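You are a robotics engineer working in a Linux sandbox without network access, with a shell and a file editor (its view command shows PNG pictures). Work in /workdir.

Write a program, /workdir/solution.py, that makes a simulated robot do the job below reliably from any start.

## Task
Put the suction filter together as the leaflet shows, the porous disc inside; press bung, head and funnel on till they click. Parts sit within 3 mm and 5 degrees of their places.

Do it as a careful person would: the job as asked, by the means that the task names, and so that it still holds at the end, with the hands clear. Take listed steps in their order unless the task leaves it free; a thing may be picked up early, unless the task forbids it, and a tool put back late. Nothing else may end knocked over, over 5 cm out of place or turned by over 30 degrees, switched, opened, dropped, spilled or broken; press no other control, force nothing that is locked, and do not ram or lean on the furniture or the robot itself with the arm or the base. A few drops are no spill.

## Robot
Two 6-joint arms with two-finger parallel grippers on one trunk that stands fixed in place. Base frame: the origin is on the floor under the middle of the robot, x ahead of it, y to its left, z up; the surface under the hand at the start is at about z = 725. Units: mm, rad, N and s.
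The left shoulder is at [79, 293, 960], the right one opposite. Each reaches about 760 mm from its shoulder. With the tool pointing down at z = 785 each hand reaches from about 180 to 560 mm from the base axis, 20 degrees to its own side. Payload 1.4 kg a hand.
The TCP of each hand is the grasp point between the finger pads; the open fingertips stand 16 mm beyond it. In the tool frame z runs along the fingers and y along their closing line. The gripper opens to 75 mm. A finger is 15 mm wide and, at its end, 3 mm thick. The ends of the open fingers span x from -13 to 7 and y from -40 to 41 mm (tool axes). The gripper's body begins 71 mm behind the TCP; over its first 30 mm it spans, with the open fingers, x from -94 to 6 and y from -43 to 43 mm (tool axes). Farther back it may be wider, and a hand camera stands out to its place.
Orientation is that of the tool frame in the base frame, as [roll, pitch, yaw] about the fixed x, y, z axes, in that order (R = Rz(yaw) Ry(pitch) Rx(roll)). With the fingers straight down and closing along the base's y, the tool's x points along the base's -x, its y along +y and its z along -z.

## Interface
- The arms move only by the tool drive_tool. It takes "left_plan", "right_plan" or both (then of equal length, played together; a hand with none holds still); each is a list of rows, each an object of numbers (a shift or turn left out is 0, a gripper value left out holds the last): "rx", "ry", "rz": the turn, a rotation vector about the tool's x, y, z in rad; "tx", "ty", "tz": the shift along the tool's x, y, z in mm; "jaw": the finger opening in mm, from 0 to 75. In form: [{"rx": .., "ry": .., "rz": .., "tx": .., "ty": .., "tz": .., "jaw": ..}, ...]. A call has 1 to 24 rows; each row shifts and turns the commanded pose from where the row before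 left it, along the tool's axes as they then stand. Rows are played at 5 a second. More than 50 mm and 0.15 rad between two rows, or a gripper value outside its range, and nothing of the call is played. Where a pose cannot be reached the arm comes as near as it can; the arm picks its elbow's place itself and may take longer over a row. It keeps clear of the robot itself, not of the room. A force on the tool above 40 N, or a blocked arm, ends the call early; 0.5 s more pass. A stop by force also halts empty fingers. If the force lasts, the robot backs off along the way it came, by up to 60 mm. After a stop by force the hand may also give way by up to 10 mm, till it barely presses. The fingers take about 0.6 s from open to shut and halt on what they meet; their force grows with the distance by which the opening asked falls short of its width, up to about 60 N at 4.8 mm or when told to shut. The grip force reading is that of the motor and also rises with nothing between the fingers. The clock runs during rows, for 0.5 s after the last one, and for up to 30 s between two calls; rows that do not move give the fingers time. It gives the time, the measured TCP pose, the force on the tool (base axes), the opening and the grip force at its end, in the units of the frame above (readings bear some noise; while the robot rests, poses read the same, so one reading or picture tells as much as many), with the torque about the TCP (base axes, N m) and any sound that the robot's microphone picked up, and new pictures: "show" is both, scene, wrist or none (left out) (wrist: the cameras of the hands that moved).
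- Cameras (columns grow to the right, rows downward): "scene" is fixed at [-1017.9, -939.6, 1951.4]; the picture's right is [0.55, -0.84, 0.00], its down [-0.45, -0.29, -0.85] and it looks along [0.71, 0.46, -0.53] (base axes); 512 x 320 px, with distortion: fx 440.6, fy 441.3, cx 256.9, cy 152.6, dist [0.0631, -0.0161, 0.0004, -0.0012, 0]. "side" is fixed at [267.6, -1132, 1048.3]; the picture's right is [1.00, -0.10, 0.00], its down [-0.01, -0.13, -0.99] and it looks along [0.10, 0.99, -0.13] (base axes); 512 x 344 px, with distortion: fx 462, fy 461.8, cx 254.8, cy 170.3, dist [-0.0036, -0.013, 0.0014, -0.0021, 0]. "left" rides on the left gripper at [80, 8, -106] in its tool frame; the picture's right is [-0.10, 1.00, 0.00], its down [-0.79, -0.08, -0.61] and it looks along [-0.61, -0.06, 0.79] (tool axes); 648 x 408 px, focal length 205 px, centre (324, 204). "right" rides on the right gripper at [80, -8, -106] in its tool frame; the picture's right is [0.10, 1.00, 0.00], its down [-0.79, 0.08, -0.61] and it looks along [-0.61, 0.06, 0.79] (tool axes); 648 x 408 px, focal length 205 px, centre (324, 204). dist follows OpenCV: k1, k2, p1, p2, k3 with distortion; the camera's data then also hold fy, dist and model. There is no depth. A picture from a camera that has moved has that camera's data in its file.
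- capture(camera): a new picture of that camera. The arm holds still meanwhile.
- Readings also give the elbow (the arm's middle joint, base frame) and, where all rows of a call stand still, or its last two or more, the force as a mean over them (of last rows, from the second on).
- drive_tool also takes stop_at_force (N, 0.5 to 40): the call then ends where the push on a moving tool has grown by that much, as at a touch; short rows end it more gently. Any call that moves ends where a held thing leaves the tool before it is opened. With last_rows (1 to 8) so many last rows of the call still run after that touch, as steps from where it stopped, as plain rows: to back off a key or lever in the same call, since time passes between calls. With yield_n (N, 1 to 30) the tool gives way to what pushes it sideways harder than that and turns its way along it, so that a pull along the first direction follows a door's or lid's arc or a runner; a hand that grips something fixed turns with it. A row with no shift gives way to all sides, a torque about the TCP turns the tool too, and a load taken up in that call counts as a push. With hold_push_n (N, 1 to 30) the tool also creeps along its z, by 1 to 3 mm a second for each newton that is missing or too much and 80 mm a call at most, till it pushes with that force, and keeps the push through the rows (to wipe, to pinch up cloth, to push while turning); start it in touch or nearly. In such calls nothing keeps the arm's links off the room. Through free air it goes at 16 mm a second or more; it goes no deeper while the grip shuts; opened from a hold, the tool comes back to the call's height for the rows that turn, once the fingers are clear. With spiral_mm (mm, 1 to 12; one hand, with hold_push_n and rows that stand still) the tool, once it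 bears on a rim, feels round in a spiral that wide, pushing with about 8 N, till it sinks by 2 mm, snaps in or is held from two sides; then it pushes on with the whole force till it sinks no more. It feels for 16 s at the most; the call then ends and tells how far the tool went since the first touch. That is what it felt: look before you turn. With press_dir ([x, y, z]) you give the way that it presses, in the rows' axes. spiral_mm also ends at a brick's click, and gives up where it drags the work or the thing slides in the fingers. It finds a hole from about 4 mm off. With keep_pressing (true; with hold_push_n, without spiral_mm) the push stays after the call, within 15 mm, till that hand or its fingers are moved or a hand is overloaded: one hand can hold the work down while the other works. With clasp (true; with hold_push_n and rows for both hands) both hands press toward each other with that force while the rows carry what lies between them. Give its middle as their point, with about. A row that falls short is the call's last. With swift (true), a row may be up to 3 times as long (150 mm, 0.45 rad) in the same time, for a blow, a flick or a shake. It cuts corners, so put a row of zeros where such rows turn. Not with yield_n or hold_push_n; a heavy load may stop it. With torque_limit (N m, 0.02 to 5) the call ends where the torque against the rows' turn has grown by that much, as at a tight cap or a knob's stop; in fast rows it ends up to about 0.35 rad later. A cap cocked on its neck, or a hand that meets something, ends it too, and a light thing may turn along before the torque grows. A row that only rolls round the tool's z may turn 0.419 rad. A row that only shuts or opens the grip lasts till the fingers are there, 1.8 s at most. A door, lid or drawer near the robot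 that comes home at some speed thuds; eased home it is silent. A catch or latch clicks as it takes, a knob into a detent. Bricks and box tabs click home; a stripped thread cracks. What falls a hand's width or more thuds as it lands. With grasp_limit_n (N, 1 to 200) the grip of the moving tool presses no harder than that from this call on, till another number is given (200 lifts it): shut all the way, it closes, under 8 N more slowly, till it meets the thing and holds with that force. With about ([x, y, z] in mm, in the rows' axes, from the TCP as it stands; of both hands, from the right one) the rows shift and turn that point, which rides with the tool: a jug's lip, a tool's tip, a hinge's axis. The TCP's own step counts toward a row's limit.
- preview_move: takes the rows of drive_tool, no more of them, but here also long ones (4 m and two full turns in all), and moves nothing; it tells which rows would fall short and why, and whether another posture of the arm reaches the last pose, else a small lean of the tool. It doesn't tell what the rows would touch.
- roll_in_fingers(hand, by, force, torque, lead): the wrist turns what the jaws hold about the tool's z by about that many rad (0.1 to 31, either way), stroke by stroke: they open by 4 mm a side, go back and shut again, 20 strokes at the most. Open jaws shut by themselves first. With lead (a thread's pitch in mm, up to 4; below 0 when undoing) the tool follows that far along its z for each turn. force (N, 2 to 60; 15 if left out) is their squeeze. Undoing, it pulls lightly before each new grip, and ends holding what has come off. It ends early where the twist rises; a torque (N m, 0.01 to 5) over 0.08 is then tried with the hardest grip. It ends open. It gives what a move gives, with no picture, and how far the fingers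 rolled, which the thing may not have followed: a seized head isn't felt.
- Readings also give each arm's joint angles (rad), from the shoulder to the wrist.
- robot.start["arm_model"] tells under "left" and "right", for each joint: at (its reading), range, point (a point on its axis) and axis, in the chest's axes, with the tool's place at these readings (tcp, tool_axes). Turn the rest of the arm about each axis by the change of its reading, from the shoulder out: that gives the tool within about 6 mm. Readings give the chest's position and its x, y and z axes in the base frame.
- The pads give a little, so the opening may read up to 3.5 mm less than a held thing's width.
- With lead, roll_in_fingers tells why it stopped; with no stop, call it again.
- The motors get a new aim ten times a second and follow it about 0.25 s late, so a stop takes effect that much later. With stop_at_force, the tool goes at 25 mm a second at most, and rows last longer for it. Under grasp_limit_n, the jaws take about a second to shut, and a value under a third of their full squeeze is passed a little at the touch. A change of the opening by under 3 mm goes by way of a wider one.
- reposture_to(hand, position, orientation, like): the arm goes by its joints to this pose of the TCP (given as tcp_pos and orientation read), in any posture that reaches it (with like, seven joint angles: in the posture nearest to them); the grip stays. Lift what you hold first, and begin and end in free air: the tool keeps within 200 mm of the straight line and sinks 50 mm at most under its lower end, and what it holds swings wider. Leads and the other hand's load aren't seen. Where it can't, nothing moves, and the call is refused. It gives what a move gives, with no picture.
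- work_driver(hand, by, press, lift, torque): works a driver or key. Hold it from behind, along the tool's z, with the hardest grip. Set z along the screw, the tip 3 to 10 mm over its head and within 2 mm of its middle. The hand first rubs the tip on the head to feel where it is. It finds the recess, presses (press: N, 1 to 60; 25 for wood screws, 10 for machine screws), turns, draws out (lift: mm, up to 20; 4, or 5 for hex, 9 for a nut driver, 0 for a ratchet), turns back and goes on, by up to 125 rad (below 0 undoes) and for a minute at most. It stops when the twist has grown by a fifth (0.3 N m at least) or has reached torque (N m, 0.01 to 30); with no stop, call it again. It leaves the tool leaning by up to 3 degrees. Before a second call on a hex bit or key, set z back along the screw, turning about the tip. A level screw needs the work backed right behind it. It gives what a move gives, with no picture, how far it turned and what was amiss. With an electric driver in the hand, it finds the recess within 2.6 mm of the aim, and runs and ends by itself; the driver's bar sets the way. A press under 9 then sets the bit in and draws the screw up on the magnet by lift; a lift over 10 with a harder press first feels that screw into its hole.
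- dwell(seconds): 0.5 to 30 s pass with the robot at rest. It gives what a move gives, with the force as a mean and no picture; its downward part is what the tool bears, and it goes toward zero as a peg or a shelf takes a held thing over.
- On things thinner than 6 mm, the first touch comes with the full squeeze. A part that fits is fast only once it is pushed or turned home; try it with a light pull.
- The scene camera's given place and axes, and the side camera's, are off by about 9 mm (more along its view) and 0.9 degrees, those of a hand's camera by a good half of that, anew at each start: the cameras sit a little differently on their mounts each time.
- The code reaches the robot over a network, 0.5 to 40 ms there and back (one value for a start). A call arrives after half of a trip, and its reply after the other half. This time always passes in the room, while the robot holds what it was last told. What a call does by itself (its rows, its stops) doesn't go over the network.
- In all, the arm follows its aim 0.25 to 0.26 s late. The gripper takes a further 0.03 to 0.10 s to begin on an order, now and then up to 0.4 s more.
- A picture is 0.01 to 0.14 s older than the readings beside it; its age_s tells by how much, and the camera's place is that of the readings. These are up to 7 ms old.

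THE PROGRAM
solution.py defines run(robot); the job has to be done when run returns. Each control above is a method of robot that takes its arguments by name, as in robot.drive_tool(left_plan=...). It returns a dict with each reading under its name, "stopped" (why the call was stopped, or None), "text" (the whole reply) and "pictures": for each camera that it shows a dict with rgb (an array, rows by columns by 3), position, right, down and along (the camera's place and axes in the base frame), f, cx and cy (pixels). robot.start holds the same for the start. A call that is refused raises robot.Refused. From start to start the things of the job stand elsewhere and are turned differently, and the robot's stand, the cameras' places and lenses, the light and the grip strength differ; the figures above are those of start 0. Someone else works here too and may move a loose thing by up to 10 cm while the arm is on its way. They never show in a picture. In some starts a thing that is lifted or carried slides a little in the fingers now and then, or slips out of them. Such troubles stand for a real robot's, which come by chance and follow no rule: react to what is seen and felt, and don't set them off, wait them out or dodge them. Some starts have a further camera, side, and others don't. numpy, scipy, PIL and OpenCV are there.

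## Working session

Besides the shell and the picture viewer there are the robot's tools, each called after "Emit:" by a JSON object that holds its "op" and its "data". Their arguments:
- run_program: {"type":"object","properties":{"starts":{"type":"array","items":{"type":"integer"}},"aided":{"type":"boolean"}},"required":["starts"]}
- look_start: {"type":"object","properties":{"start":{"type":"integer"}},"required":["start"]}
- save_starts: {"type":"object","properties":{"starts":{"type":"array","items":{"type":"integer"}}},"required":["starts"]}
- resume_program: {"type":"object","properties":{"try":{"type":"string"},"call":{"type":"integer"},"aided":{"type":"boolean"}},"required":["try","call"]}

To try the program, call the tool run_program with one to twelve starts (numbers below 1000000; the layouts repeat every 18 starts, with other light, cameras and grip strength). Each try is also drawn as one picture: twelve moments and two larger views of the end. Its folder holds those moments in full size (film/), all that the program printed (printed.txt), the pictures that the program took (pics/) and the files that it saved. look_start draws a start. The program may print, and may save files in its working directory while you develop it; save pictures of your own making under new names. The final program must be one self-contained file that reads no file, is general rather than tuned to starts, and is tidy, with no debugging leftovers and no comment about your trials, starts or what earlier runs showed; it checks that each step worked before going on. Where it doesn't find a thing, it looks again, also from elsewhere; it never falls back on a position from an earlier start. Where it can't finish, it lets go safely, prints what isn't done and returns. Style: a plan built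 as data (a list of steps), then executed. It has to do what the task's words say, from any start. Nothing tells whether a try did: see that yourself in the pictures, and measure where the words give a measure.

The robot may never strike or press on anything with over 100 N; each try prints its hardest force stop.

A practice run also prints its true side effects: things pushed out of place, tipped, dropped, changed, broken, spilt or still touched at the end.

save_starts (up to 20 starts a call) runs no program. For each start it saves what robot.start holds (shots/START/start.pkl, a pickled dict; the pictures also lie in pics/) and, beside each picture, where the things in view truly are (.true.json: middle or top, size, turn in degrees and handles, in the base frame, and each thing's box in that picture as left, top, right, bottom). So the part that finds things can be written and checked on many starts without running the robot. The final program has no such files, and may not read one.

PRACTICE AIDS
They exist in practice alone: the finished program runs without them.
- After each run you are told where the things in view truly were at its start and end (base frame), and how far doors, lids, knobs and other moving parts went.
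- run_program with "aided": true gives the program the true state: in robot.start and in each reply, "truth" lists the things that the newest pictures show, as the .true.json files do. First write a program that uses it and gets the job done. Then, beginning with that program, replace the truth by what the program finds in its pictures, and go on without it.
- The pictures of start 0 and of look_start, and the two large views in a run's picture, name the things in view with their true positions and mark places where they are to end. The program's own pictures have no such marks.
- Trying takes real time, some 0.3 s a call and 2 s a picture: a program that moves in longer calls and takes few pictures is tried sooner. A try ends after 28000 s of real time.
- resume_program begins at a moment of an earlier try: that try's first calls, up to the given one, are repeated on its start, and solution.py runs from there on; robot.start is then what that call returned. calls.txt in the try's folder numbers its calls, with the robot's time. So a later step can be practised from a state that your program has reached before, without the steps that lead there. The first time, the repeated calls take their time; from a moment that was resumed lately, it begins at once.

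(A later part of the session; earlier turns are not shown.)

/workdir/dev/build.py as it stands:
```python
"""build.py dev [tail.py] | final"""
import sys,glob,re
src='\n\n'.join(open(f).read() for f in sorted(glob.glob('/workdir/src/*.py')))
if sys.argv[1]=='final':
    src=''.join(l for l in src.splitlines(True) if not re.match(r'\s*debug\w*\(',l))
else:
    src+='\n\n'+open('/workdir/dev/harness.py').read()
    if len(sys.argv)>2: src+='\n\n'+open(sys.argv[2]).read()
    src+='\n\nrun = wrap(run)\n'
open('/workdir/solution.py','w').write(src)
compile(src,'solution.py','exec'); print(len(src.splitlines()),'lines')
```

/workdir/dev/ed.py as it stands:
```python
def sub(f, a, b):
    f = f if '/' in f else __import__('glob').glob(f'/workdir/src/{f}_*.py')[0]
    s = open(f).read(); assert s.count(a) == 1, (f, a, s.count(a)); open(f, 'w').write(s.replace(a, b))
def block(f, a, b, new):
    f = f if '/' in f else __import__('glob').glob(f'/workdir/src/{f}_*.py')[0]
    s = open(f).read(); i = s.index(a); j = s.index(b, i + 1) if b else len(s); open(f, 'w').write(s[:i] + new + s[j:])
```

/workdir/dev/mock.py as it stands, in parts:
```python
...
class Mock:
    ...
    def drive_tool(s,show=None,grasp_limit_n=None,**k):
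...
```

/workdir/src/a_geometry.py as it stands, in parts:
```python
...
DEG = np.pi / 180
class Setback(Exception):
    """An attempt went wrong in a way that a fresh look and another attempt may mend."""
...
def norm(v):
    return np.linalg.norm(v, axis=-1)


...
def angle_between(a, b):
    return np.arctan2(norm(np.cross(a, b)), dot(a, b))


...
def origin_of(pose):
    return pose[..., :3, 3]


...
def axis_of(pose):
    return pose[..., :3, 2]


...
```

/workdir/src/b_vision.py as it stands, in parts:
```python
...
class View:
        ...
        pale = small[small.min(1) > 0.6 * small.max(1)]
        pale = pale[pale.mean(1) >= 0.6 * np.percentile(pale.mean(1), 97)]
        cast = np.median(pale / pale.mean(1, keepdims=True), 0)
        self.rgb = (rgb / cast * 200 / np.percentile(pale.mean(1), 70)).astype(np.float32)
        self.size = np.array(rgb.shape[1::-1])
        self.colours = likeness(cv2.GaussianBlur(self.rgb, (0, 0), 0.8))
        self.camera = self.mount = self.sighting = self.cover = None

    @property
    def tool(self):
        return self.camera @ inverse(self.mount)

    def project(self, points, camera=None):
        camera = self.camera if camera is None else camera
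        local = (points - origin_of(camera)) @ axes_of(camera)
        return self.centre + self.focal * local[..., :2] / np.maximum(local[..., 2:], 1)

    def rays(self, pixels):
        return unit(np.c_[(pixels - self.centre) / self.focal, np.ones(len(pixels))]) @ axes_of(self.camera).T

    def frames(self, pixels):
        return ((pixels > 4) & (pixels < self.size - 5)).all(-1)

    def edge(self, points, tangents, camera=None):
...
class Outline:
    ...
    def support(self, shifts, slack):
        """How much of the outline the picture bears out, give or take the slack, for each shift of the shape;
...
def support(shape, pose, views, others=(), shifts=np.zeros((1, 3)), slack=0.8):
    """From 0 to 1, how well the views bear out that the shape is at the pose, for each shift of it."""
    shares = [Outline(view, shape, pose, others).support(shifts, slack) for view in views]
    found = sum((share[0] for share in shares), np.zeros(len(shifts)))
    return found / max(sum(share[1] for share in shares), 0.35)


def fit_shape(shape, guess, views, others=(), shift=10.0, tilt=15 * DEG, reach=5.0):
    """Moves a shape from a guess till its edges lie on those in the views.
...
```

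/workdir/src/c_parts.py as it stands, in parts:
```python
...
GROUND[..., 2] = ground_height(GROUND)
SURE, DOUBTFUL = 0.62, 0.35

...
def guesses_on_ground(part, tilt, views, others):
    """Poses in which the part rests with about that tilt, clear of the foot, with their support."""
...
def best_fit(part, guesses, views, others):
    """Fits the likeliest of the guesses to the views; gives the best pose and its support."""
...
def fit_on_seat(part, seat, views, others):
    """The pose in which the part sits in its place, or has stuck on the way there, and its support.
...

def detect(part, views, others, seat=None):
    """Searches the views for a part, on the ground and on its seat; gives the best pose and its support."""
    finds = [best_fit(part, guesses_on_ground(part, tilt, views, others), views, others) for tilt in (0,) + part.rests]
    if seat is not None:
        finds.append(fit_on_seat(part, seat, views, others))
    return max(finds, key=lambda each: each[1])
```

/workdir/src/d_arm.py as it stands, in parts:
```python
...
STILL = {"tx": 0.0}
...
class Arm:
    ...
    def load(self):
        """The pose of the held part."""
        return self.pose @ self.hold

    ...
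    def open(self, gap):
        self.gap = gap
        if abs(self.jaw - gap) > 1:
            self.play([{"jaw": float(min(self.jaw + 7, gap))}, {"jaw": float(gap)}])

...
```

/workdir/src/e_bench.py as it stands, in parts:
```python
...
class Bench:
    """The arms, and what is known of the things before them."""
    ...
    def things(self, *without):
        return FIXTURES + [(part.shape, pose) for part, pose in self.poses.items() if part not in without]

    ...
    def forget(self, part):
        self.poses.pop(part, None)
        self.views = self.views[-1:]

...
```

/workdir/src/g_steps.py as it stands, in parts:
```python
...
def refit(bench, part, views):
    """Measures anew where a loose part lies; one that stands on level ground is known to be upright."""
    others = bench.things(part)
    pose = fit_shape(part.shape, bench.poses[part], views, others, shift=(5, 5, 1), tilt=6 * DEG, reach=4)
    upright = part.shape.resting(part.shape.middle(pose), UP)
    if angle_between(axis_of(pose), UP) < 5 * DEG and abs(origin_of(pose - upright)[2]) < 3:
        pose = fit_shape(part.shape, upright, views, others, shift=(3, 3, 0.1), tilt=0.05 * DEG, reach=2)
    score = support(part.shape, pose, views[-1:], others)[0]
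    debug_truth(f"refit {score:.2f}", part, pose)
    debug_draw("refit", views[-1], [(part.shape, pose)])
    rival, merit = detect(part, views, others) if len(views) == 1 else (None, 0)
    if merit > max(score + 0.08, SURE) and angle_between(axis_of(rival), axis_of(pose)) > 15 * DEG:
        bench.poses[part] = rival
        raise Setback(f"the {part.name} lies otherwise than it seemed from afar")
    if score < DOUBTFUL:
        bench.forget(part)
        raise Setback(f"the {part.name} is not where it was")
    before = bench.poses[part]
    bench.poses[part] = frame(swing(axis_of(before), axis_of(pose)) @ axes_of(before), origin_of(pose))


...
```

Emit:
{"op": "run_program", "data": {"starts": [1008,1009,1010,1011,1012,1013,1014,1016,1017,1019,1020,1021]}}

```text
start 1008: the program ran to its end; ended at 449 s after 271 calls; force stops 0; side effects: none; picture: runs/031_start1008/film.png
truly, at the start (base frame, mm): porous disc middle [286.0, -27.0, 731.0], turned 170.0 degrees; funnel lid middle [364.0, -186.0, 747.0], turned 78.0 degrees; rubber bung middle [484.0, 229.0, 747.0], turned -126.0 degrees; filter head middle [535.0, -143.0, 761.0], turned 152.0 degrees; filter funnel middle [299.0, 176.0, 768.0], turned 101.0 degrees; suction foot middle [457.0, 40.0, 762.0], turned -90.0 degrees; filter set board middle [430.0, 40.0, 743.0], turned -90.0 degrees
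truly, at the end (base frame, mm): porous disc middle [454.0, 40.0, 833.0], turned -160.0 degrees; funnel lid middle [454.0, 39.0, 908.0], turned 79.0 degrees; rubber bung middle [455.0, 40.0, 790.0], turned -136.0 degrees; filter head middle [455.0, 40.0, 805.0], turned -139.0 degrees; filter funnel middle [455.0, 39.0, 865.0], turned 150.0 degrees; folded teal t-shirt middle [424.0, -519.0, 754.0], turned -89.0 degrees; folded teal t-shirt middle [441.0, -514.0, 734.0], turned -91.0 degrees
The head is no longer where it was.
Could not put the head into the bung this time: something has been moved.
The suction filter is put together.

start 1009: the program ran to its end; ended at 460 s after 287 calls; force stops 0; side effects: none; picture: runs/031_start1009/film.png
truly, at the start (base frame, mm): porous disc middle [515.0, 267.0, 731.0], turned 90.0 degrees; funnel lid middle [323.0, -108.0, 747.0], turned 50.0 degrees; rubber bung middle [354.0, 148.0, 747.0], turned 89.0 degrees; filter head middle [351.0, -259.0, 761.0], turned -160.0 degrees; filter funnel middle [561.0, 29.0, 768.0], turned 2.0 degrees; suction foot middle [457.0, -10.0, 762.0], turned -90.0 degrees; filter set board middle [430.0, -10.0, 743.0], turned -90.0 degrees; suction filter leaflet middle [738.0, -3.0, 858.0], turned -102.0 degrees; folded teal t-shirt middle [424.0, -569.0, 754.0], turned -89.0 degrees
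truly, at the end (base frame, mm): porous disc middle [456.0, -10.0, 832.0], turned 108.0 degrees; funnel lid middle [456.0, -11.0, 907.0], turned 41.0 degrees; rubber bung middle [455.0, -10.0, 790.0], turned 79.0 degrees; filter head middle [455.0, -10.0, 804.0], turned -139.0 degrees; filter funnel middle [456.0, -10.0, 864.0], turned -17.0 degrees; folded teal t-shirt middle [424.0, -569.0, 754.0], turned -89.0 degrees; folded teal t-shirt middle [441.0, -564.0, 734.0], turned -91.0 degrees
The suction filter is put together.

start 1010: the program ran to its end; ended at 641 s after 398 calls; force stops 0; side effects: none; picture: runs/031_start1010/film.png
truly, at the start (base frame, mm): porous disc middle [226.0, 34.0, 731.0], turned -64.0 degrees; funnel lid middle [249.0, -237.0, 744.0], turned 54.0 degrees; rubber bung middle [477.0, 237.0, 739.0], turned -180.0 degrees; filter head middle [468.0, 83.0, 761.0], turned -137.0 degrees; filter funnel middle [274.0, -123.0, 770.0], turned 62.0 degrees; suction foot middle [407.0, -60.0, 762.0], turned -90.0 degrees; filter set board middle [380.0, -60.0, 743.0], turned -90.0 degrees; suction filter leaflet middle [665.0, 25.0, 858.0], turned -90.0 degrees
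truly, at the end (base frame, mm): porous disc middle [405.0, -61.0, 832.0], turned -124.0 degrees; funnel lid middle [406.0, -60.0, 907.0], turned -100.0 degrees; rubber bung middle [405.0, -60.0, 790.0], turned -37.0 degrees; filter head middle [405.0, -60.0, 804.0], turned -147.0 degrees; filter funnel middle [405.0, -60.0, 864.0], turned 55.0 degrees; folded teal t-shirt middle [374.0, -619.0, 754.0], turned -89.0 degrees; folded teal t-shirt middle [391.0, -614.0, 734.0], turned -91.0 degrees; suction foot middle [407.0, -60.0, 762.0], turned -90.0 degrees; filter set board middle [380.0, -60.0, 743.0], turned -90.0 degrees
Could not put the bung into the foot this time: the left arm was stopped (stopped in row 10 (left hand): the held thing left the tool; the commanded pose is now the measured one).
Could not put the funnel on the head this time: the right arm was stopped (stopped in row 13 (right hand): the held thing left the tool; the commanded pose is now the measured one).
Could not put the lid on the funnel this time: the right arm was stopped (stopped in row 14 (right hand): the held thing left the tool; the commanded pose is now the measured one).
The suction filter is put together.

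start 1011: the program ran to its end; ended at 499 s after 302 calls; force stops 0; side effects: none; picture: runs/031_start1011/film.png
truly, at the start (base frame, mm): porous disc middle [233.0, 133.0, 731.0], turned 70.0 degrees; funnel lid middle [315.0, -282.0, 747.0], turned 150.0 degrees; rubber bung middle [400.0, 55.0, 747.0], turned 158.0 degrees; filter head middle [455.0, -230.0, 761.0], turned -164.0 degrees; filter funnel middle [226.0, -75.0, 762.0], turned 8.0 degrees; suction foot middle [407.0, -60.0, 762.0], turned -90.0 degrees; filter set board middle [380.0, -60.0, 743.0], turned -90.0 degrees; suction filter leaflet middle [658.0, -128.0, 858.0], turned -87.0 degrees
truly, at the end (base frame, mm): porous disc middle [405.0, -60.0, 833.0], turned -59.0 degrees; funnel lid middle [405.0, -61.0, 908.0], turned 141.0 degrees; rubber bung middle [405.0, -60.0, 790.0], turned 153.0 degrees; filter head middle [405.0, -60.0, 805.0], turned -85.0 degrees; filter funnel middle [405.0, -60.0, 864.0], turned 168.0 degrees; folded teal t-shirt middle [374.0, -619.0, 754.0], turned -89.0 degrees; folded teal t-shirt middle [391.0, -614.0, 734.0], turned -91.0 degrees; suction foot middle [407.0, -60.0, 762.0], turned -90.0 degrees; filter set board middle [380.0, -60.0, 743.0], turned -90.0 degrees
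The bung is no longer where it was.
Could not put the bung into the foot this time: something has been moved.
The suction filter is put together.

start 1012: the program ran to its end; ended at 459 s after 274 calls; force stops 0; side effects: none; picture: runs/031_start1012/film.png
truly, at the start (base frame, mm): porous disc middle [479.0, 214.0, 739.0], turned -143.0 degrees; funnel lid middle [249.0, 118.0, 744.0], turned -87.0 degrees; rubber bung middle [276.0, 4.0, 747.0], turned -167.0 degrees; filter head middle [429.0, -197.0, 761.0], turned 31.0 degrees; filter funnel middle [364.0, 260.0, 767.0], turned -132.0 degrees; suction foot middle [407.0, -10.0, 762.0], turned -90.0 degrees; filter set board middle [380.0, -10.0, 743.0], turned -90.0 degrees; suction filter leaflet middle [655.0, -74.0, 858.0], turned -80.0 degrees
truly, at the end (base frame, mm): porous disc middle [406.0, -10.0, 833.0], turned -173.0 degrees; funnel lid middle [407.0, -10.0, 908.0], turned 153.0 degrees; rubber bung middle [405.0, -10.0, 790.0], turned 164.0 degrees; filter head middle [406.0, -10.0, 805.0], turned 120.0 degrees; filter funnel middle [406.0, -10.0, 864.0], turned 159.0 degrees; folded teal t-shirt middle [374.0, -569.0, 754.0], turned -89.0 degrees; folded teal t-shirt middle [391.0, -564.0, 734.0], turned -91.0 degrees
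The head is no longer where it was.
Could not put the head into the bung this time: something has been moved.
The suction filter is put together.

start 1013: the program ran to its end; ended at 529 s after 317 calls; force stops 0; side effects: none; picture: runs/031_start1013/film.png
truly, at the start (base frame, mm): porous disc middle [406.0, 99.0, 739.0], turned 175.0 degrees; funnel lid middle [387.0, -61.0, 747.0], turned 180.0 degrees; rubber bung middle [623.0, 268.0, 744.0], turned -80.0 degrees; filter head middle [551.0, -162.0, 761.0], turned 34.0 degrees; filter funnel middle [412.0, 250.0, 770.0], turned -13.0 degrees; filter set board middle [480.0, 40.0, 743.0], turned -90.0 degrees; suction foot middle [507.0, 40.0, 762.0], turned -90.0 degrees
truly, at the end (base frame, mm): porous disc middle [506.0, 40.0, 832.0], turned -155.0 degrees; funnel lid middle [507.0, 40.0, 907.0], turned -160.0 degrees; rubber bung middle [506.0, 40.0, 790.0], turned -123.0 degrees; filter head middle [506.0, 40.0, 804.0], turned 24.0 degrees; filter funnel middle [506.0, 40.0, 864.0], turned -34.0 degrees; folded teal t-shirt middle [474.0, -519.0, 754.0], turned -89.0 degrees; folded teal t-shirt middle [491.0, -514.0, 734.0], turned -91.0 degrees
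The disc is no longer where it was.
Could not lay the disc into the head this time: something has been moved.
The suction filter is put together.

start 1014: the program ran to its end; ended at 392 s after 245 calls; force stops 0; side effects: none; picture: runs/031_start1014/film.png
truly, at the start (base frame, mm): porous disc middle [473.0, 53.0, 739.0], turned -68.0 degrees; funnel lid middle [392.0, -204.0, 747.0], turned 120.0 degrees; rubber bung middle [510.0, 159.0, 747.0], turned 134.0 degrees; filter head middle [402.0, -84.0, 761.0], turned -141.0 degrees; filter funnel middle [314.0, 87.0, 762.0], turned 153.0 degrees; suction foot middle [507.0, -60.0, 762.0], turned -90.0 degrees; filter set board middle [480.0, -60.0, 743.0], turned -90.0 degrees; suction filter leaflet middle [732.0, -63.0, 858.0], turned -92.0 degrees
truly, at the end (base frame, mm): funnel lid middle [507.0, -60.0, 908.0], turned 131.0 degrees; rubber bung middle [505.0, -60.0, 790.0], turned 113.0 degrees; filter head middle [506.0, -60.0, 804.0], turned -150.0 degrees; filter funnel middle [506.0, -60.0, 864.0], turned 123.0 degrees; folded teal t-shirt middle [474.0, -619.0, 754.0], turned -89.0 degrees; folded teal t-shirt middle [491.0, -614.0, 734.0], turned -91.0 degrees
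truly, parts that move: brown sample box left lid wing turns from 90 (shut) to 0 (open) degrees: 0 at the start, 0 to 0 on the way, 0 at the end; brown sample box left back ear turns from 90 (shut) to 0 (open) degrees: 0 at the start, 0 to 0 on the way, 0 at the end; brown sample box left side turns from 90 (shut) to 0 (open) degrees: 0 at the start, 0 to 0 on the way, 0 at the end
The suction filter is put together.

start 1016: the program ran to its end; ended at 489 s after 297 calls; force stops 0; side effects: none; picture: runs/031_start1016/film.png
truly, at the start (base frame, mm): porous disc middle [311.0, -16.0, 738.0], turned 105.0 degrees; funnel lid middle [441.0, -204.0, 747.0], turned -141.0 degrees; rubber bung middle [299.0, 127.0, 743.0], turned 156.0 degrees; filter head middle [284.0, -199.0, 753.0], turned -158.0 degrees; filter funnel middle [450.0, 330.0, 762.0], turned -64.0 degrees; suction foot middle [457.0, 40.0, 762.0], turned -90.0 degrees; filter set board middle [430.0, 40.0, 743.0], turned -90.0 degrees
truly, at the end (base frame, mm): porous disc middle [456.0, 41.0, 832.0], turned -136.0 degrees; funnel lid middle [455.0, 41.0, 907.0], turned -141.0 degrees; rubber bung middle [455.0, 40.0, 790.0], turned -163.0 degrees; filter head middle [456.0, 40.0, 804.0], turned -176.0 degrees; filter funnel middle [456.0, 40.0, 864.0], turned -95.0 degrees; folded teal t-shirt middle [424.0, -519.0, 754.0], turned -89.0 degrees; folded teal t-shirt middle [441.0, -514.0, 734.0], turned -91.0 degrees
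Could not put the lid on the funnel this time: the right arm was stopped (stopped in row 12 (right hand): the held thing left the tool; the commanded pose is now the measured one).
The suction filter is put together.

start 1017: the program ran to its end; ended at 409 s after 252 calls; force stops 0; side effects: none; picture: runs/031_start1017/film.png
truly, at the start (base frame, mm): porous disc middle [363.0, 324.0, 731.0], turned 30.0 degrees; funnel lid middle [292.0, -155.0, 743.0], turned -31.0 degrees; rubber bung middle [316.0, -40.0, 747.0], turned 126.0 degrees; filter head middle [552.0, 79.0, 753.0], turned -92.0 degrees; filter funnel middle [508.0, 253.0, 770.0], turned 122.0 degrees; suction foot middle [457.0, 40.0, 762.0], turned -90.0 degrees; filter set board middle [430.0, 40.0, 743.0], turned -90.0 degrees; suction filter leaflet middle [713.0, 161.0, 858.0], turned -95.0 degrees
truly, at the end (base frame, mm): porous disc middle [455.0, 39.0, 832.0], turned -50.0 degrees; funnel lid middle [455.0, 39.0, 907.0], turned 19.0 degrees; rubber bung middle [455.0, 40.0, 790.0], turned 155.0 degrees; filter head middle [455.0, 40.0, 804.0], turned -111.0 degrees; filter funnel middle [455.0, 40.0, 864.0], turned 102.0 degrees; folded teal t-shirt middle [424.0, -519.0, 754.0], turned -89.0 degrees; folded teal t-shirt middle [441.0, -514.0, 734.0], turned -91.0 degrees
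truly, parts that move: brown sample box left side turns from 90 (shut) to 0 (open) degrees: 0 at the start, 0 to 0 on the way, 0 at the end; brown sample box left back ear turns from 90 (shut) to 0 (open) degrees: 0 at the start, 0 to 0 on the way, 0 at the end; brown sample box left front ear turns from 90 (shut) to 0 (open) degrees: 0 at the start, 0 to 0 on the way, 0 at the end; brown sample box left lid wing turns from 90 (shut) to 0 (open) degrees: 0 at the start, 0 to 0 on the way, 0 at the end
The suction filter is put together.

start 1019: the program ran to its end; ended at 505 s after 296 calls; force stops 0; side effects: none; picture: runs/031_start1019/film.png
truly, at the start (base frame, mm): porous disc middle [511.0, 181.0, 735.0], turned 88.0 degrees; funnel lid middle [420.0, -181.0, 747.0], turned 93.0 degrees; rubber bung middle [241.0, 83.0, 744.0], turned -87.0 degrees; filter head middle [283.0, -19.0, 761.0], turned 51.0 degrees; filter funnel middle [327.0, 225.0, 770.0], turned 117.0 degrees; suction foot middle [407.0, 40.0, 762.0], turned -90.0 degrees; filter set board middle [380.0, 40.0, 743.0], turned -90.0 degrees; suction filter leaflet middle [689.0, 61.0, 858.0], turned -88.0 degrees
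truly, at the end (base frame, mm): funnel lid middle [405.0, 40.0, 907.0], turned 122.0 degrees; rubber bung middle [405.0, 40.0, 790.0], turned 82.0 degrees; filter head middle [406.0, 40.0, 804.0], turned 81.0 degrees; filter funnel middle [406.0, 40.0, 864.0], turned 126.0 degrees; folded teal t-shirt middle [374.0, -519.0, 754.0], turned -89.0 degrees; folded teal t-shirt middle [391.0, -514.0, 734.0], turned -91.0 degrees
truly, parts that move: brown sample box left lid wing turns from 90 (shut) to 0 (open) degrees: 0 at the start, 0 to 0 on the way, 0 at the end; brown sample box left back ear turns from 90 (shut) to 0 (open) degrees: 0 at the start, 0 to 0 on the way, 0 at the end; brown sample box left side turns from 90 (shut) to 0 (open) degrees: 0 at the start, 0 to 0 on the way, 0 at the end; brown sample box left front ear turns from 90 (shut) to 0 (open) degrees: 0 at the start, 0 to 0 on the way, 0 at the end
The suction filter is put together.

start 1020: the program ran to its end; ended at 1012 s after 580 calls; force stops 0; side effects: none; picture: runs/031_start1020/film.png
truly, at the start (base frame, mm): porous disc middle [294.0, 190.0, 731.0], turned 90.0 degrees; funnel lid middle [276.0, 75.0, 739.0], turned 114.0 degrees; rubber bung middle [330.0, 296.0, 747.0], turned -34.0 degrees; filter head middle [424.0, -172.0, 753.0], turned 61.0 degrees; filter funnel middle [521.0, 325.0, 770.0], turned 30.0 degrees; filter set board middle [430.0, 90.0, 743.0], turned -90.0 degrees; suction foot middle [457.0, 90.0, 762.0], turned -90.0 degrees
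truly, at the end (base frame, mm): porous disc middle [294.0, 190.0, 731.0], turned 90.0 degrees; funnel lid middle [276.0, 75.0, 739.0], turned 114.0 degrees; rubber bung middle [455.0, 90.0, 790.0], turned -25.0 degrees; filter head middle [518.0, -289.0, 761.0], turned 2.0 degrees; filter funnel middle [521.0, 325.0, 770.0], turned 30.0 degrees; folded teal t-shirt middle [424.0, -469.0, 754.0], turned -89.0 degrees; folded teal t-shirt middle [441.0, -464.0, 734.0], turned -91.0 degrees; suction foot middle [457.0, 90.0, 762.0], turned -90.0 degrees; filter set board middle [430.0, 90.0, 743.0], turned -90.0 degrees
The head is no longer where it was.
Could not put the head into the bung this time: something has been moved.
Could not put the head into the bung this time: the right arm was stopped (stopped in row 8 (right hand): the held thing left the tool; the commanded pose is now the measured one).
Could not put the head into the bung this time: the right hand has met something.
Could not put the head into the bung this time: the right arm was stopped (stopped in row 9 (right hand): the held thing left the tool; the commanded pose is now the measured one).
The head is no longer where it was.
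Could not put the head into the bung this time: no hand can get at the head.
Could not put the head into the bung this time: the head is nowhere to be seen.
Could not put the head into the bung this time: the head is nowhere to be seen.
Could not put the head into the bung this time: the head is nowhere to be seen.
Could not put the head into the bung this time: no hand can get at the head.
Could not put the head into the bung this time: the head is nowhere to be seen.
Could not put the head into the bung this time: the head is nowhere to be seen.
ABORT RuntimeError('setbacks')

start 1021: the program ran to its end; ended at 434 s after 265 calls; force stops 0; side effects: none; picture: runs/031_start1021/film.png
truly, at the start (base frame, mm): porous disc middle [297.0, 137.0, 735.0], turned 133.0 degrees; funnel lid middle [351.0, -165.0, 747.0], turned -143.0 degrees; rubber bung middle [507.0, 217.0, 747.0], turned 104.0 degrees; filter head middle [317.0, -70.0, 761.0], turned -163.0 degrees; filter funnel middle [447.0, 108.0, 770.0], turned 77.0 degrees; suction foot middle [457.0, -10.0, 762.0], turned -90.0 degrees; filter set board middle [430.0, -10.0, 743.0], turned -90.0 degrees
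truly, at the end (base frame, mm): porous disc middle [455.0, -10.0, 832.0], turned 36.0 degrees; funnel lid middle [455.0, -10.0, 907.0], turned -142.0 degrees; rubber bung middle [455.0, -10.0, 790.0], turned 83.0 degrees; filter head middle [456.0, -10.0, 804.0], turned 178.0 degrees; filter funnel middle [456.0, -10.0, 864.0], turned 87.0 degrees; folded teal t-shirt middle [424.0, -569.0, 754.0], turned -89.0 degrees; folded teal t-shirt middle [441.0, -564.0, 734.0], turned -91.0 degrees
The suction filter is put together.
```

```bash
cd /workdir && sed -n '/STEP put the head/,$p' runs/031_start1020/out.txt | grep 'STEP\|move \|found\|detected\|refit\|gripped\|heard\|PRINT\|tight\|held head' | sed -e 's/  */ /g' -e 's/ [0-9]*s\]/]/' -e 's/Could not.*time//' -e 's/put the head into the bung//' | cut -c1-100 | head -90
```

```text
[83] STEP  1
[83] move head 1 lean 30.0 grasp 12 costs 1.6 5.1 6.7 direct [7.73 6.69]
[88] refit 0.81 head [ -6.2 -262.83 27.97] tilt 0.0 [-0. -0.] 
[90] TEXT heard: thud
[92] PRINT The head is no longer where it was.
[92] PRINT : something has been moved.
[92] STEP  2
[92] detected head 0.76
[92] found head [ 7.68 -342.4 18.56] tilt 60.4 [ 7.07 -49.32] 
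[92] move head 1 lean 60.0 grasp 18 costs 3.7 11.8 15.4 direct [ inf 15.44]
[95] refit 0.84 head [ 6.72 -342.6 19.53] tilt 60.3 [ 6.61 -49.33] 
[99] refit 0.78 head [ 6.9 -342.35 19.87] tilt 60.5 [ 6.56 -49.41] 
[101] refit 0.81 head [ 7.11 -342.3 19.49] tilt 61.2 [ 6.68 -49.78] 
[104] gripped 54.5 56.0 45.5 [-0.76 0.14 0.75]
[106] held head [ 7.19 -342.32 35.51] tilt 61.1 [ 7.25 -49.66] 
[108] PRINT : the right arm was stopped (stopped in row 8 (right hand): the held thing left the tool
[108] STEP  3
[116] detected head 0.73
[116] found head [ 16.19 -343.28 15.75] tilt 57.8 [ 7.44 -47.93] 
[116] move head 1 lean 55.0 grasp 17 costs 4.8 9.9 14.7 direct [ inf 14.72]
[121] refit 0.65 head [ 13.72 -337.43 16.05] tilt 71.3 [ 8.51 -53.59] 
[126] refit 0.62 head [ 13.11 -334.55 17.13] tilt 80.8 [ 7.36 -56.08] 
[129] PRINT : the right hand has met something.
[129] STEP  4
[129] move head 1 lean 98.0 grasp 51 costs 3.5 inf 16.6 direct [inf inf]
[132] refit 0.88 head [ 15.01 -337.08 18.13] tilt 60.9 [ 7.89 -49.42] 
[137] refit 0.68 head [ 14.86 -336.85 18.7 ] tilt 60.2 [ 7.89 -49.07] 
[139] refit 0.60 head [ 14.24 -335.76 19.33] tilt 59.3 [ 7.62 -48.69] 
[144] gripped 54.3 56.0 46.5 [0.4 0.3 0.58]
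[146] held head [ 12.67 -335.15 35.14] tilt 61.9 [ 8.72 -49.77] 
[148] PRINT : the right arm was stopped (stopped in row 9 (right hand): the held thing left the tool
[148] STEP  5
[155] detected head 0.72
[155] found head [ 96.63 -398.09 26.38] tilt 91.8 [-53.76 19.72] 
[155] move head 0 lean -30.0 grasp 0 costs inf 10.0 inf direct [inf inf]
[155] move head 0 lean -30.0 grasp 0 costs inf 10.2 inf direct [inf inf]
[161] PRINT The head is no longer where it was.
[161] PRINT : no hand can get at the head.
[161] STEP  6
[162] detected head 0.59
[166] detected head 0.56
[171] detected head 0.55
[177] detected head 0.51
[182] detected head 0.47
[188] detected head 0.45
[193] detected head 0.45
[199] detected head 0.47
[204] detected head 0.47
[210] detected head 0.47
[215] detected head 0.47
[221] detected head 0.54
[226] detected head 0.54
[232] detected head 0.55
[232] PRINT : the head is nowhere to be seen.
[232] STEP  7
[233] detected head 0.55
[237] detected head 0.49
[242] detected head 0.56
[248] detected head 0.48
[253] detected head 0.55
[259] detected head 0.48
[264] detected head 0.48
[270] detected head 0.48
[275] detected head 0.48
[281] detected head 0.48
[286] detected head 0.51
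[292] detected head 0.55
[297] detected head 0.55
[303] detected head 0.57
[303] PRINT : the head is nowhere to be seen.
[303] STEP  8
[304] detected head 0.57
[308] detected head 0.5
[313] detected head 0.55
[319] detected head 0.5
[324] detected head 0.5
[330] detected head 0.5
[335] detected head 0.5
[341] detected head 0.5
[346] detected head 0.54
[352] detected head 0.5
[357] detected head 0.54
[363] detected head 0.57
[368] detected head 0.57
[374] detected head 0.61
[374] PRINT : the head is nowhere to be seen.
[374] STEP  9
[375] detected head 0.61
[379] detected head 0.5
[384] detected head 0.5
```

View /workdir/runs/031_start1020/film.png

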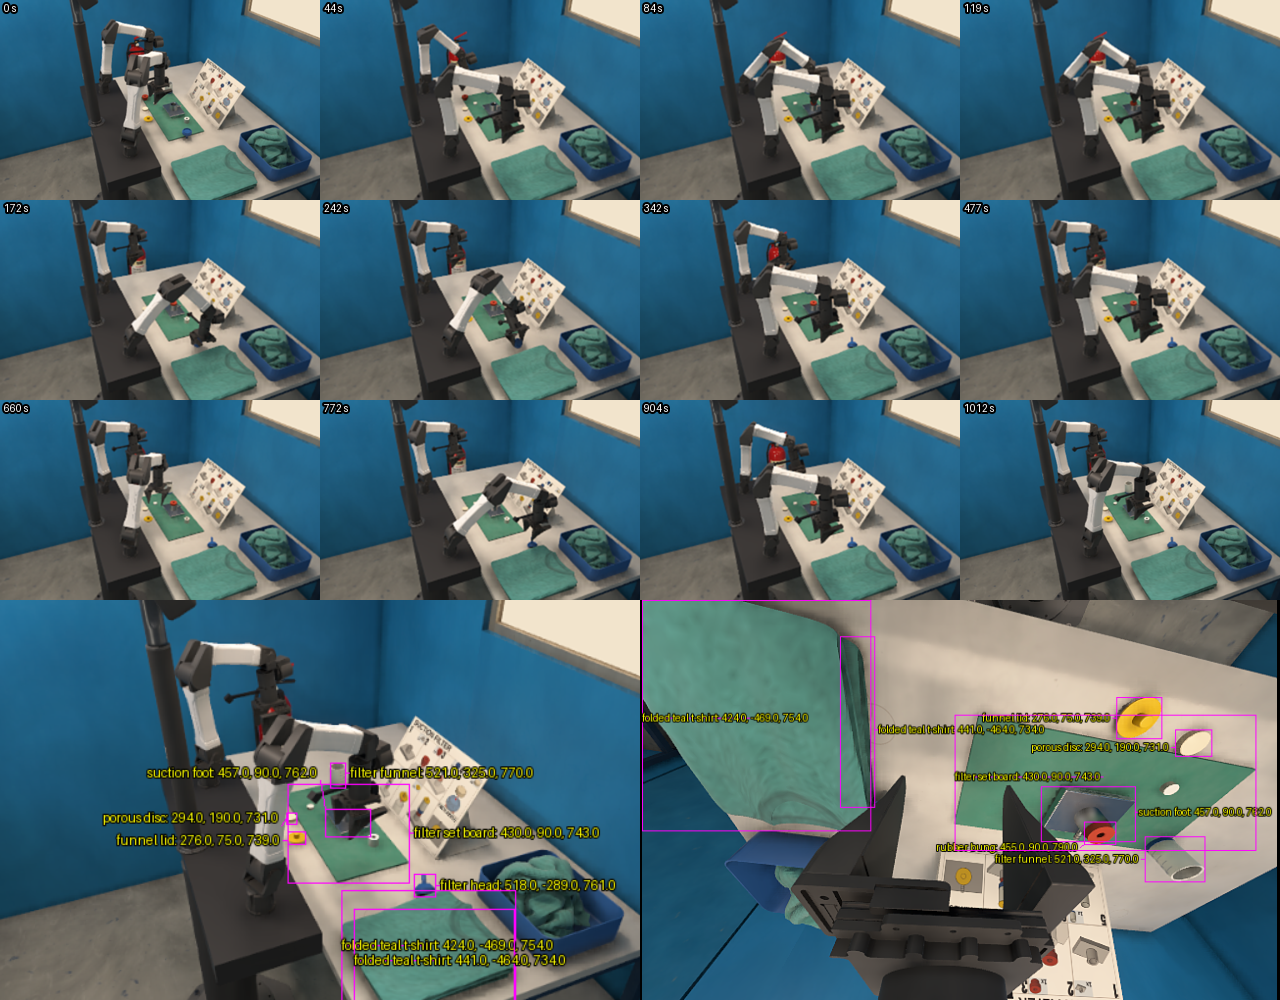

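```bash
cd /workdir && cat > dev/pic.py <<'EOF'
import pickle,sys,numpy as np,cv2
f=open(f'/workdir/runs/{sys.argv[1]}/log.pkl','rb'); n=0; ims=[]; want=[int(x) for x in sys.argv[2:]]
while n<=max(want):
    name,k,r=pickle.load(f)
    if n in want:
        for c,p in (r.get('pictures') or {}).items():
            if c in('left','right'):
                im=np.ascontiguousarray(np.array(p['rgb'])[::-1,::-1,::-1]); cv2.putText(im,str(n),(5,20),0,.6,(0,255,255),2); ims.append(im)
    n+=1
while len(ims)%2: ims.append(ims[0]*0)
cv2.imwrite('/workdir/v/a.png',np.vstack([np.hstack(ims[i:i+2]) for i in range(0,len(ims),2)]))
EOF
python dev/pic.py 031_start1020 121 126 146 161; grep '^\[16[12] ' runs/031_start1020/out.txt | cut -c1-110
```

```text
[161 266s]   check head 0.21 0.75
[161 266s] PRINT The head is no longer where it was.
[161 266s] PRINT Could not put the head into the bung this time: no hand can get at the head.
[161 266s] STEP put the head into the bung 6
[162 268s]    head 0.34 [  66.42 -396.53   28.  ] [ 0.13 -0.32  0.94] 0.29
[162 268s]    head 0.34 [  67.92 -401.13   27.97] [-0.02 -0.07  1.  ] 0.32
[162 268s]    head 0.33 [  74.26 -388.34   28.1 ] [ 0.18 -0.1   0.98] 0.29
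[162 268s]    head 0.47 [  97.75 -383.16   16.63] [-0.73 -0.56  0.39] 0.46
[162 268s]    head 0.43 [  75.59 -403.77   17.58] [0.55 0.66 0.52] 0.33
[162 268s]    head 0.42 [  97.83 -383.14   16.62] [-0.73 -0.56  0.4 ] 0.45
[162 268s]    head 0.59 [  69.62 -407.74   26.23] [ 0.75  0.66 -0.1 ] 0.57
[162 268s]    head 0.58 [  95.03 -382.29   22.02] [-0.67 -0.74  0.08] 0.59
[162 268s]    head 0.42 [  70.85 -404.74   25.4 ] [ 0.8   0.55 -0.25] 0.51
[162 268s]    head 0.4 [  88.6  -395.29   28.38] [ 0.09 -0.07 -0.99] 0.37
[162 268s]    head 0.13 [  68.36 -390.31   28.15] [ 0.02 -0.2  -0.98] 0.09
[162 268s]    head 0.11 [ 60.09 -34.    50.07] [ 0.  0. -1.] 0.0
[162 268s]    head 0.0 [17.  -8.  79.6] [0. 0. 1.] 0.0
[162 268s]    head 0.0 [23.77 -8.   78.77] [0.24 0.   0.97] 0.0
[162 268s]    head 0.0 [17.   -1.23 78.77] [0.   0.24 0.97] 0.0
[162 268s] detected head 0.59
```

View /workdir/v/a.png

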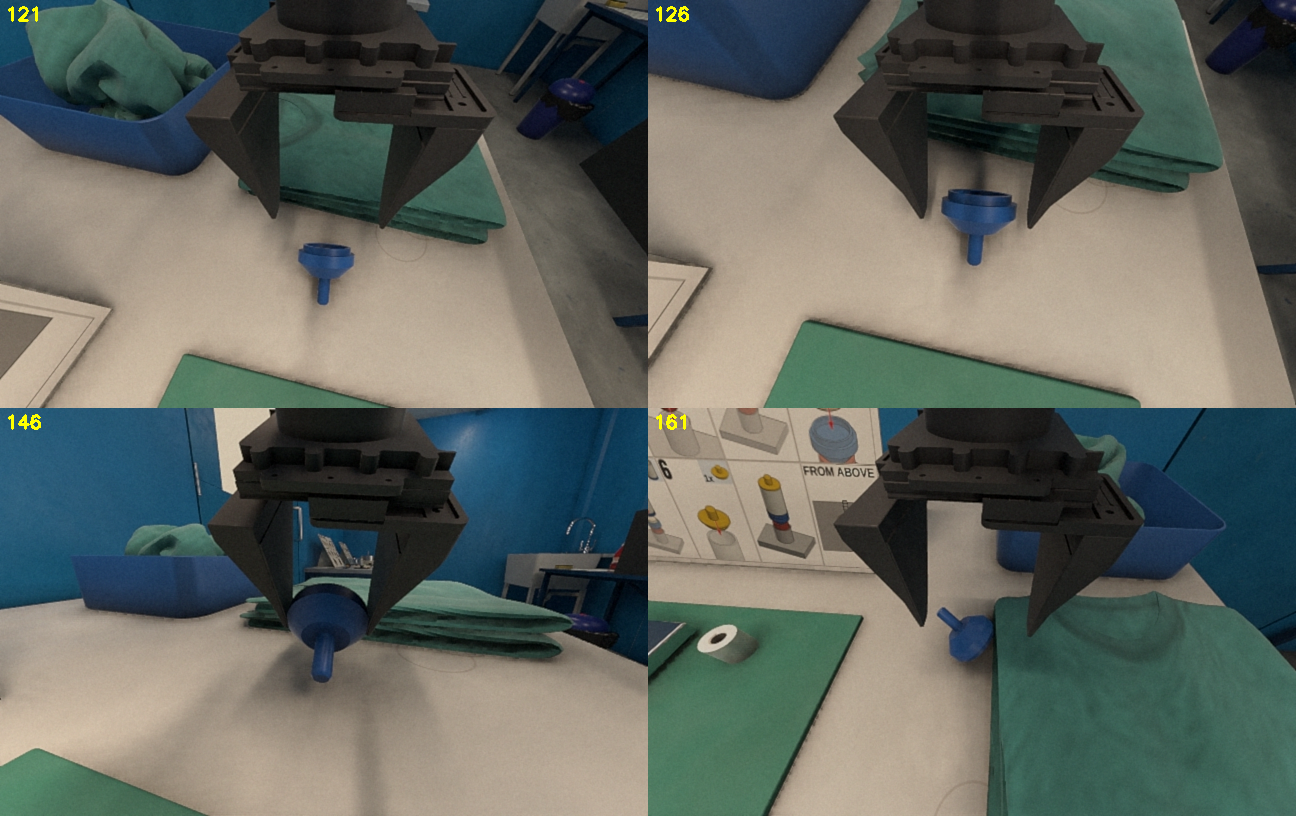

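```bash
cd /workdir && cat dev/detb.py; cat > /tmp/e.py <<'EOF'
from ed import *
block('c', 'def detect(', None, '''def detect(part, views, others, seat=None):
    """Searches the views for a part, lying on the ground, on its seat or, failing that, propped against something;
    gives the best pose and its support."""
    def find(tilt):
        return best_fit(part, guesses_on_ground(part, tilt, views, others), views, others)

    finds = [find(tilt) for tilt in (0,) + part.rests]
    if seat is not None:
        finds.append(fit_on_seat(part, seat, views, others))
    if all(score < PLAIN for _, score in finds):
        finds += [(pose, score - 0.06) for pose, score in map(find, part.props)]
    return max(finds, key=lambda each: each[1])
''')
sub('c', 'SURE, DOUBTFUL = 0.62, 0.35', 'PLAIN, SURE, DOUBTFUL = 0.76, 0.62, 0.35')
sub('c', '''    @property
    def joints(self):''', '''    @property
    def props(self):
        """Other tilts, which it may have where it leans on something."""
        return [tilt for tilt in range(30, max((90, *self.rests)) + 1, 30)
                if all(abs(tilt - rest) > 15 for rest in self.rests)]

    @property
    def joints(self):''')
sub('g', '''    if merit > max(score + 0.08, SURE) and angle_between(axis_of(rival), axis_of(pose)) > 15 * DEG:
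        bench.poses[part] = rival
        raise Setback(f"the {part.name} lies otherwise than it seemed from afar")
    if score < DOUBTFUL:
        bench.forget(part)
        raise Setback(f"the {part.name} is not where it was")
    before = bench.poses[part]
''', '''    if merit > max(score + 0.08, SURE):
        pose = rival
        if angle_between(axis_of(pose), axis_of(before)) > 15 * DEG or norm(origin_of(pose - before)) > 15:
            bench.poses[part] = pose
            raise Setback(f"the {part.name} lies otherwise than it seemed from afar")
    elif score < DOUBTFUL:
        bench.forget(part)
        raise Setback(f"the {part.name} is not where it was")
''')
sub('g', '''    others = bench.things(part)
    pose = fit_shape(part.shape, bench.poses[part], views, others,''', '''    before, others = bench.poses[part], bench.things(part)
    pose = fit_shape(part.shape, before, views, others,''')
EOF
PYTHONPATH=dev python /tmp/e.py
cat > dev/x_seed.py <<'EOF'
_init=Bench.__init__
def _seeded(self,robot):
    _init(self,robot); self.sounds+=['snap']*SEED
Bench.__init__=_seeded
SEED=1
EOF
python dev/build.py dev dev/x_seed.py
```

```text
"""detection benchmark on the survey views of recorded runs"""
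from off import *
RUNS=['008_start%d'%n for n in (0,1,2,4,5,6,7,8,9,10,12,15)]+['004_start11','004_start14','004_start3','017_start13','017_start16','019_start5']
def views_of(run):
    f=f'/tmp/dv_{run}.pkl'
    if not os.path.exists(f):
        L=load('../runs/'+run,12); V,C,board=calibrate(L,3); T=truth_of(load('../runs/'+run,26 if run<'01' else 12))
        vs=V['left'][:3]+V['right'][:3]
        pickle.dump(([dict(pic=dict(f=v.focal,cx=v.centre[0]+.5,cy=v.centre[1]+.5,rgb=v.raw),read=v.read,jaw=v.jaw,side=v.side,mount=v.mount,camera=v.camera) for v in vs],T),open(f,'wb'))
    D,T=pickle.load(open(f,'rb')); vs=[]
    for d in D:
        w=View(d['pic'],d['read'],d['jaw'],d['side']); w.set_mount(d['mount']); w.camera=d['camera']; vs.append(w)
    return vs,T
if __name__=='__main__':
  k=int(sys.argv[1])
  for run in RUNS[k::2]:
    vs,T=views_of(run); others=FIXTURES+[(FOOT.shape,FOOT.place)]; s=run[4:].ljust(8)
    for p in PARTS:
        pose,sc=detect(p,vs,others)
        if pose is None or NAMES[p.name] not in T: s+=' | %s -- %.2f'%(p.name[0],sc); continue
        e=norm(p.shape.middle(pose)-tpos(T,p.name)); dt=angle_between(axis_of(pose),UP)/DEG-T[NAMES[p.name]].get('tilt',0)
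        s+=' | %s %.2f %3.0f %3.0f%s'%(p.name[0],sc,e,dt,'!' if e>5 or abs(dt)>10 else ' ')
        if sc>SURE: others.append((p.shape,pose))
    print(s,flush=True)
1814 lines
```

Emit:
{"op": "resume_program", "data": {"try": "031_start1020", "call": 155, "aided": true}}

```text
start 1020: the program ran to its end; ended at 257 s after 0 calls; force stops 0; side effects: none; picture: runs/032_start1020/film.png
truly, at the start (base frame, mm): porous disc middle [294.0, 190.0, 731.0], turned 90.0 degrees; funnel lid middle [276.0, 75.0, 739.0], turned 114.0 degrees; rubber bung middle [330.0, 296.0, 747.0], turned -34.0 degrees; filter head middle [424.0, -172.0, 753.0], turned 61.0 degrees; filter funnel middle [521.0, 325.0, 770.0], turned 30.0 degrees; filter set board middle [430.0, 90.0, 743.0], turned -90.0 degrees; suction foot middle [457.0, 90.0, 762.0], turned -90.0 degrees
truly, at the end (base frame, mm): porous disc middle [294.0, 190.0, 731.0], turned 90.0 degrees; funnel lid middle [276.0, 75.0, 739.0], turned 114.0 degrees; rubber bung middle [455.0, 90.0, 790.0], turned -25.0 degrees; filter head middle [518.0, -289.0, 761.0], turned 2.0 degrees; filter funnel middle [521.0, 325.0, 770.0], turned 30.0 degrees; suction foot middle [457.0, 90.0, 762.0], turned -90.0 degrees; filter set board middle [430.0, 90.0, 743.0], turned -90.0 degrees; folded teal t-shirt middle [424.0, -469.0, 754.0], turned -89.0 degrees; folded teal t-shirt middle [441.0, -464.0, 734.0], turned -91.0 degrees; suction filter leaflet middle [721.0, 34.0, 858.0], turned -90.0 degrees
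ABORT KeyError('right')
```

```bash
cd /workdir && cat > dev/x_seed.py <<'EOF'
_init=Bench.__init__
def _seeded(self,robot):
    robot.start=dict(robot.start,**robot.drive_tool(left_plan=[STILL]*2,right_plan=[STILL]*2,show='wrist'))
    _init(self,robot); self.sounds+=['snap']*SEED
Bench.__init__=_seeded
SEED=1
EOF
python dev/build.py dev dev/x_seed.py; cd dev; (timeout 900 python detb.py 0 > /tmp/db0.txt 2>&1; timeout 900 python detb.py 1 > /tmp/db1.txt 2>&1) &
```

```text
1815 lines
```

Emit:
{"op": "resume_program", "data": {"try": "031_start1020", "call": 155, "aided": true}}

```text
start 1020: the program ran to its end; ended at 660 s after 239 calls; force stops 0; side effects: none; picture: runs/033_start1020/film.png
truly, at the start (base frame, mm): porous disc middle [294.0, 190.0, 731.0], turned 90.0 degrees; funnel lid middle [276.0, 75.0, 739.0], turned 114.0 degrees; rubber bung middle [330.0, 296.0, 747.0], turned -34.0 degrees; filter head middle [424.0, -172.0, 753.0], turned 61.0 degrees; filter funnel middle [521.0, 325.0, 770.0], turned 30.0 degrees; filter set board middle [430.0, 90.0, 743.0], turned -90.0 degrees; suction foot middle [457.0, 90.0, 762.0], turned -90.0 degrees
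truly, at the end (base frame, mm): porous disc middle [455.0, 90.0, 832.0], turned -28.0 degrees; funnel lid middle [455.0, 90.0, 907.0], turned 155.0 degrees; rubber bung middle [455.0, 90.0, 790.0], turned -24.0 degrees; filter head middle [455.0, 90.0, 804.0], turned 53.0 degrees; filter funnel middle [455.0, 90.0, 864.0], turned 5.0 degrees; folded teal t-shirt middle [424.0, -469.0, 754.0], turned -89.0 degrees; folded teal t-shirt middle [441.0, -464.0, 734.0], turned -91.0 degrees; suction foot middle [457.0, 90.0, 762.0], turned -90.0 degrees; filter set board middle [430.0, 90.0, 743.0], turned -90.0 degrees
The suction filter is put together.
```

```bash
cd /workdir && cat /tmp/db0.txt /tmp/db1.txt; sed -n '1,/STEP lay/p' runs/033_start1020/out.txt | grep 'STEP\|move \|found head\|detected head\|refit\|gripped\|heard\|PRINT\|tight\|held head' | sed -e 's/  */ /g' -e 's/ [0-9]*s\]/]/' -e 's/Could not.*time//' -e 's/put the head into the bung//' | cut -c1-130 | head -40
```

```text
start0   | b 0.91   2   1  | l 0.91   1   2  | h 0.85   1   0  | f 0.88   1  -0  | d 0.73   1   1 
start2   | b 0.93   2   1  | l 0.65   0   0  | h 0.86   1   1  | f 0.96   1   0  | d 0.85   1   1 
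start5   | b 0.79   2  -5  | l 0.87   1   1  | h 0.80  21  68! | f 0.84   2   0  | d 0.80   0   2 
start7   | b 0.89   5  -3  | l 0.88   0   1  | h 0.88   1   1  | f 0.87   0  -0  | d 0.84   1   1 
start9   | b 0.93   1   0  | l 0.91   1   0  | h 0.83   2   2  | f 0.80   2   0  | d 0.78   1   1 
start12  | b 0.90   2   1  | l 0.87   1   3  | h 0.75   1   1  | f 0.68   2   0  | d 0.74   1   1 
start11  | b 0.87   1  -0  | l 0.94   0   1  | h 0.89   1   1  | f 0.94   1   0  | d 0.78   2   0 
start3   | b 0.90   1   1  | l 0.91   0   2  | h 0.81   1   1  | f 0.78   0   0  | d 0.80   0   2 
start16  | b 0.84   2   1  | l 0.94   1   1  | h 0.83   1   0  | f 0.84   1   0  | d 0.75   1  -1 
start1   | b 0.91   2   1  | l 0.92   1   1  | h 0.90   1   0  | f 0.93   1   3  | d 0.82   1   1 
start4   | b 0.91   1   0  | l 0.91   0   1  | h 0.91   1   0  | f 0.81   1   0  | d 0.83   1   2 
start6   | b 0.92   2   1  | l 0.88   1   1  | h 0.87   1   0  | f 0.82   1   1  | d 0.89   1   1 
start8   | b 0.88   1  -1  | l 0.91   0   2  | h 0.78   1   0  | f 0.72   1   0  | d 0.81   1  -0 
start10  | b 0.90   1   1  | l 0.93   1   1  | h 0.83   1   0  | f 0.77   2   6  | d 0.76   2   0 
start15  | b 0.93   1   1  | l 0.90   0   0  | h 0.84   1   0  | f 0.92   0  -0  | d 0.84   0   1 
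start14  | b 0.93   1   0  | l 0.93   1   1  | h 0.87   1   0  | f 0.88   1   0  | d 0.77   1   1 
start13  | b 0.84   1   1  | l 0.91   2   1  | h 0.86   2   1  | f 0.85   2   1  | d 0.78   1  -0 
start5   | b 0.77   2  -6  | l 0.88   1   1  | h 0.80   1   0  | f 0.86   2   0  | d 0.81   2   2 
[1] STEP find the foot 1
[25] STEP put the bung into the foot 1
[26] detected head 0.72
[26] found head [ 87.97 -380.28 36.54] tilt 129.6 [-14.72 -41.65] true [ 88. -379. 36.] tilt 129 @26
[31] STEP  1
[32] move head 1 lean 127.0 grasp 86 costs 5.5 inf 21.7 direct [inf inf]
[38] refit 0.73 head [ 88.17 -380.66 36.42] tilt 128.3 [-15.43 -42.22] true [ 88. -379. 36.] tilt 129 @38
[45] refit 0.62 head [ 87.64 -380.76 36.07] tilt 129.0 [-14.63 -42.03] true [ 88. -379. 36.] tilt 129 @45
[47] refit 0.59 head [ 87.53 -380.97 36.2 ] tilt 129.1 [-14.83 -41.91] true [ 88. -379. 36.] tilt 129 @47
[49] gripped 10.6 11.0 43.7 [-1.22 0.55 0.91]
[51] held head [ 89.64 -381.69 51.31] tilt 127.9 [-14.79 -42.74] true [ 89. -380. 50.] tilt 129 @51
[56] held head [-81.4 31.25 60.14] tilt 82.6 [28.46 49.17] true [-82. 27. 61.] tilt 84 @56
[71] STEP  2
[71] detected head 0.18
[76] detected head 0.73
[76] found head [-79.45 18.43 26.52] tilt 60.1 [27.29 41.49] true [-79. 18. 26.] tilt 60 @76
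[76] move head 0 lean 25.0 grasp 11 costs 3.7 2.7 6.4 direct [6.38 inf]
[79] refit 0.88 head [-78.47 18.71 26.33] tilt 60.5 [26.75 42.1 ] true [-79. 18. 26.] tilt 60 @79
[85] refit 0.82 head [-78.51 18.72 25.94] tilt 60.5 [26.73 42.07] true [-79. 18. 26.] tilt 60 @85
[87] refit 0.84 head [-78.6 18.67 25.87] tilt 60.5 [26.73 42.09] true [-79. 18. 26.] tilt 60 @87
[89] gripped 54.1 56.0 47.0 [-2.21 0.49 1.63]
[91] held head [-78.01 18.29 41.75] tilt 60.6 [26.55 42.27] true [-78. 18. 42.] tilt 60 @91
[95] held head [ 27.53 1.54 131.39] tilt 0.5 [0.47 0.21] true [ 27. 3. 131.] tilt 1 @95
[99] held head [ 24.98 -0.84 116. ] tilt 0.4 [ 0.36 -0.16] true [ 25. 0. 116.] tilt 0 @99
[101] held head [ 25.4 -1.01 109.61] tilt 0.2 [-0.13 0.11] true [ 25. 0. 109.] tilt 0 @101
[117] TEXT heard: snap
[121] STEP lay the disc into the head 1
```

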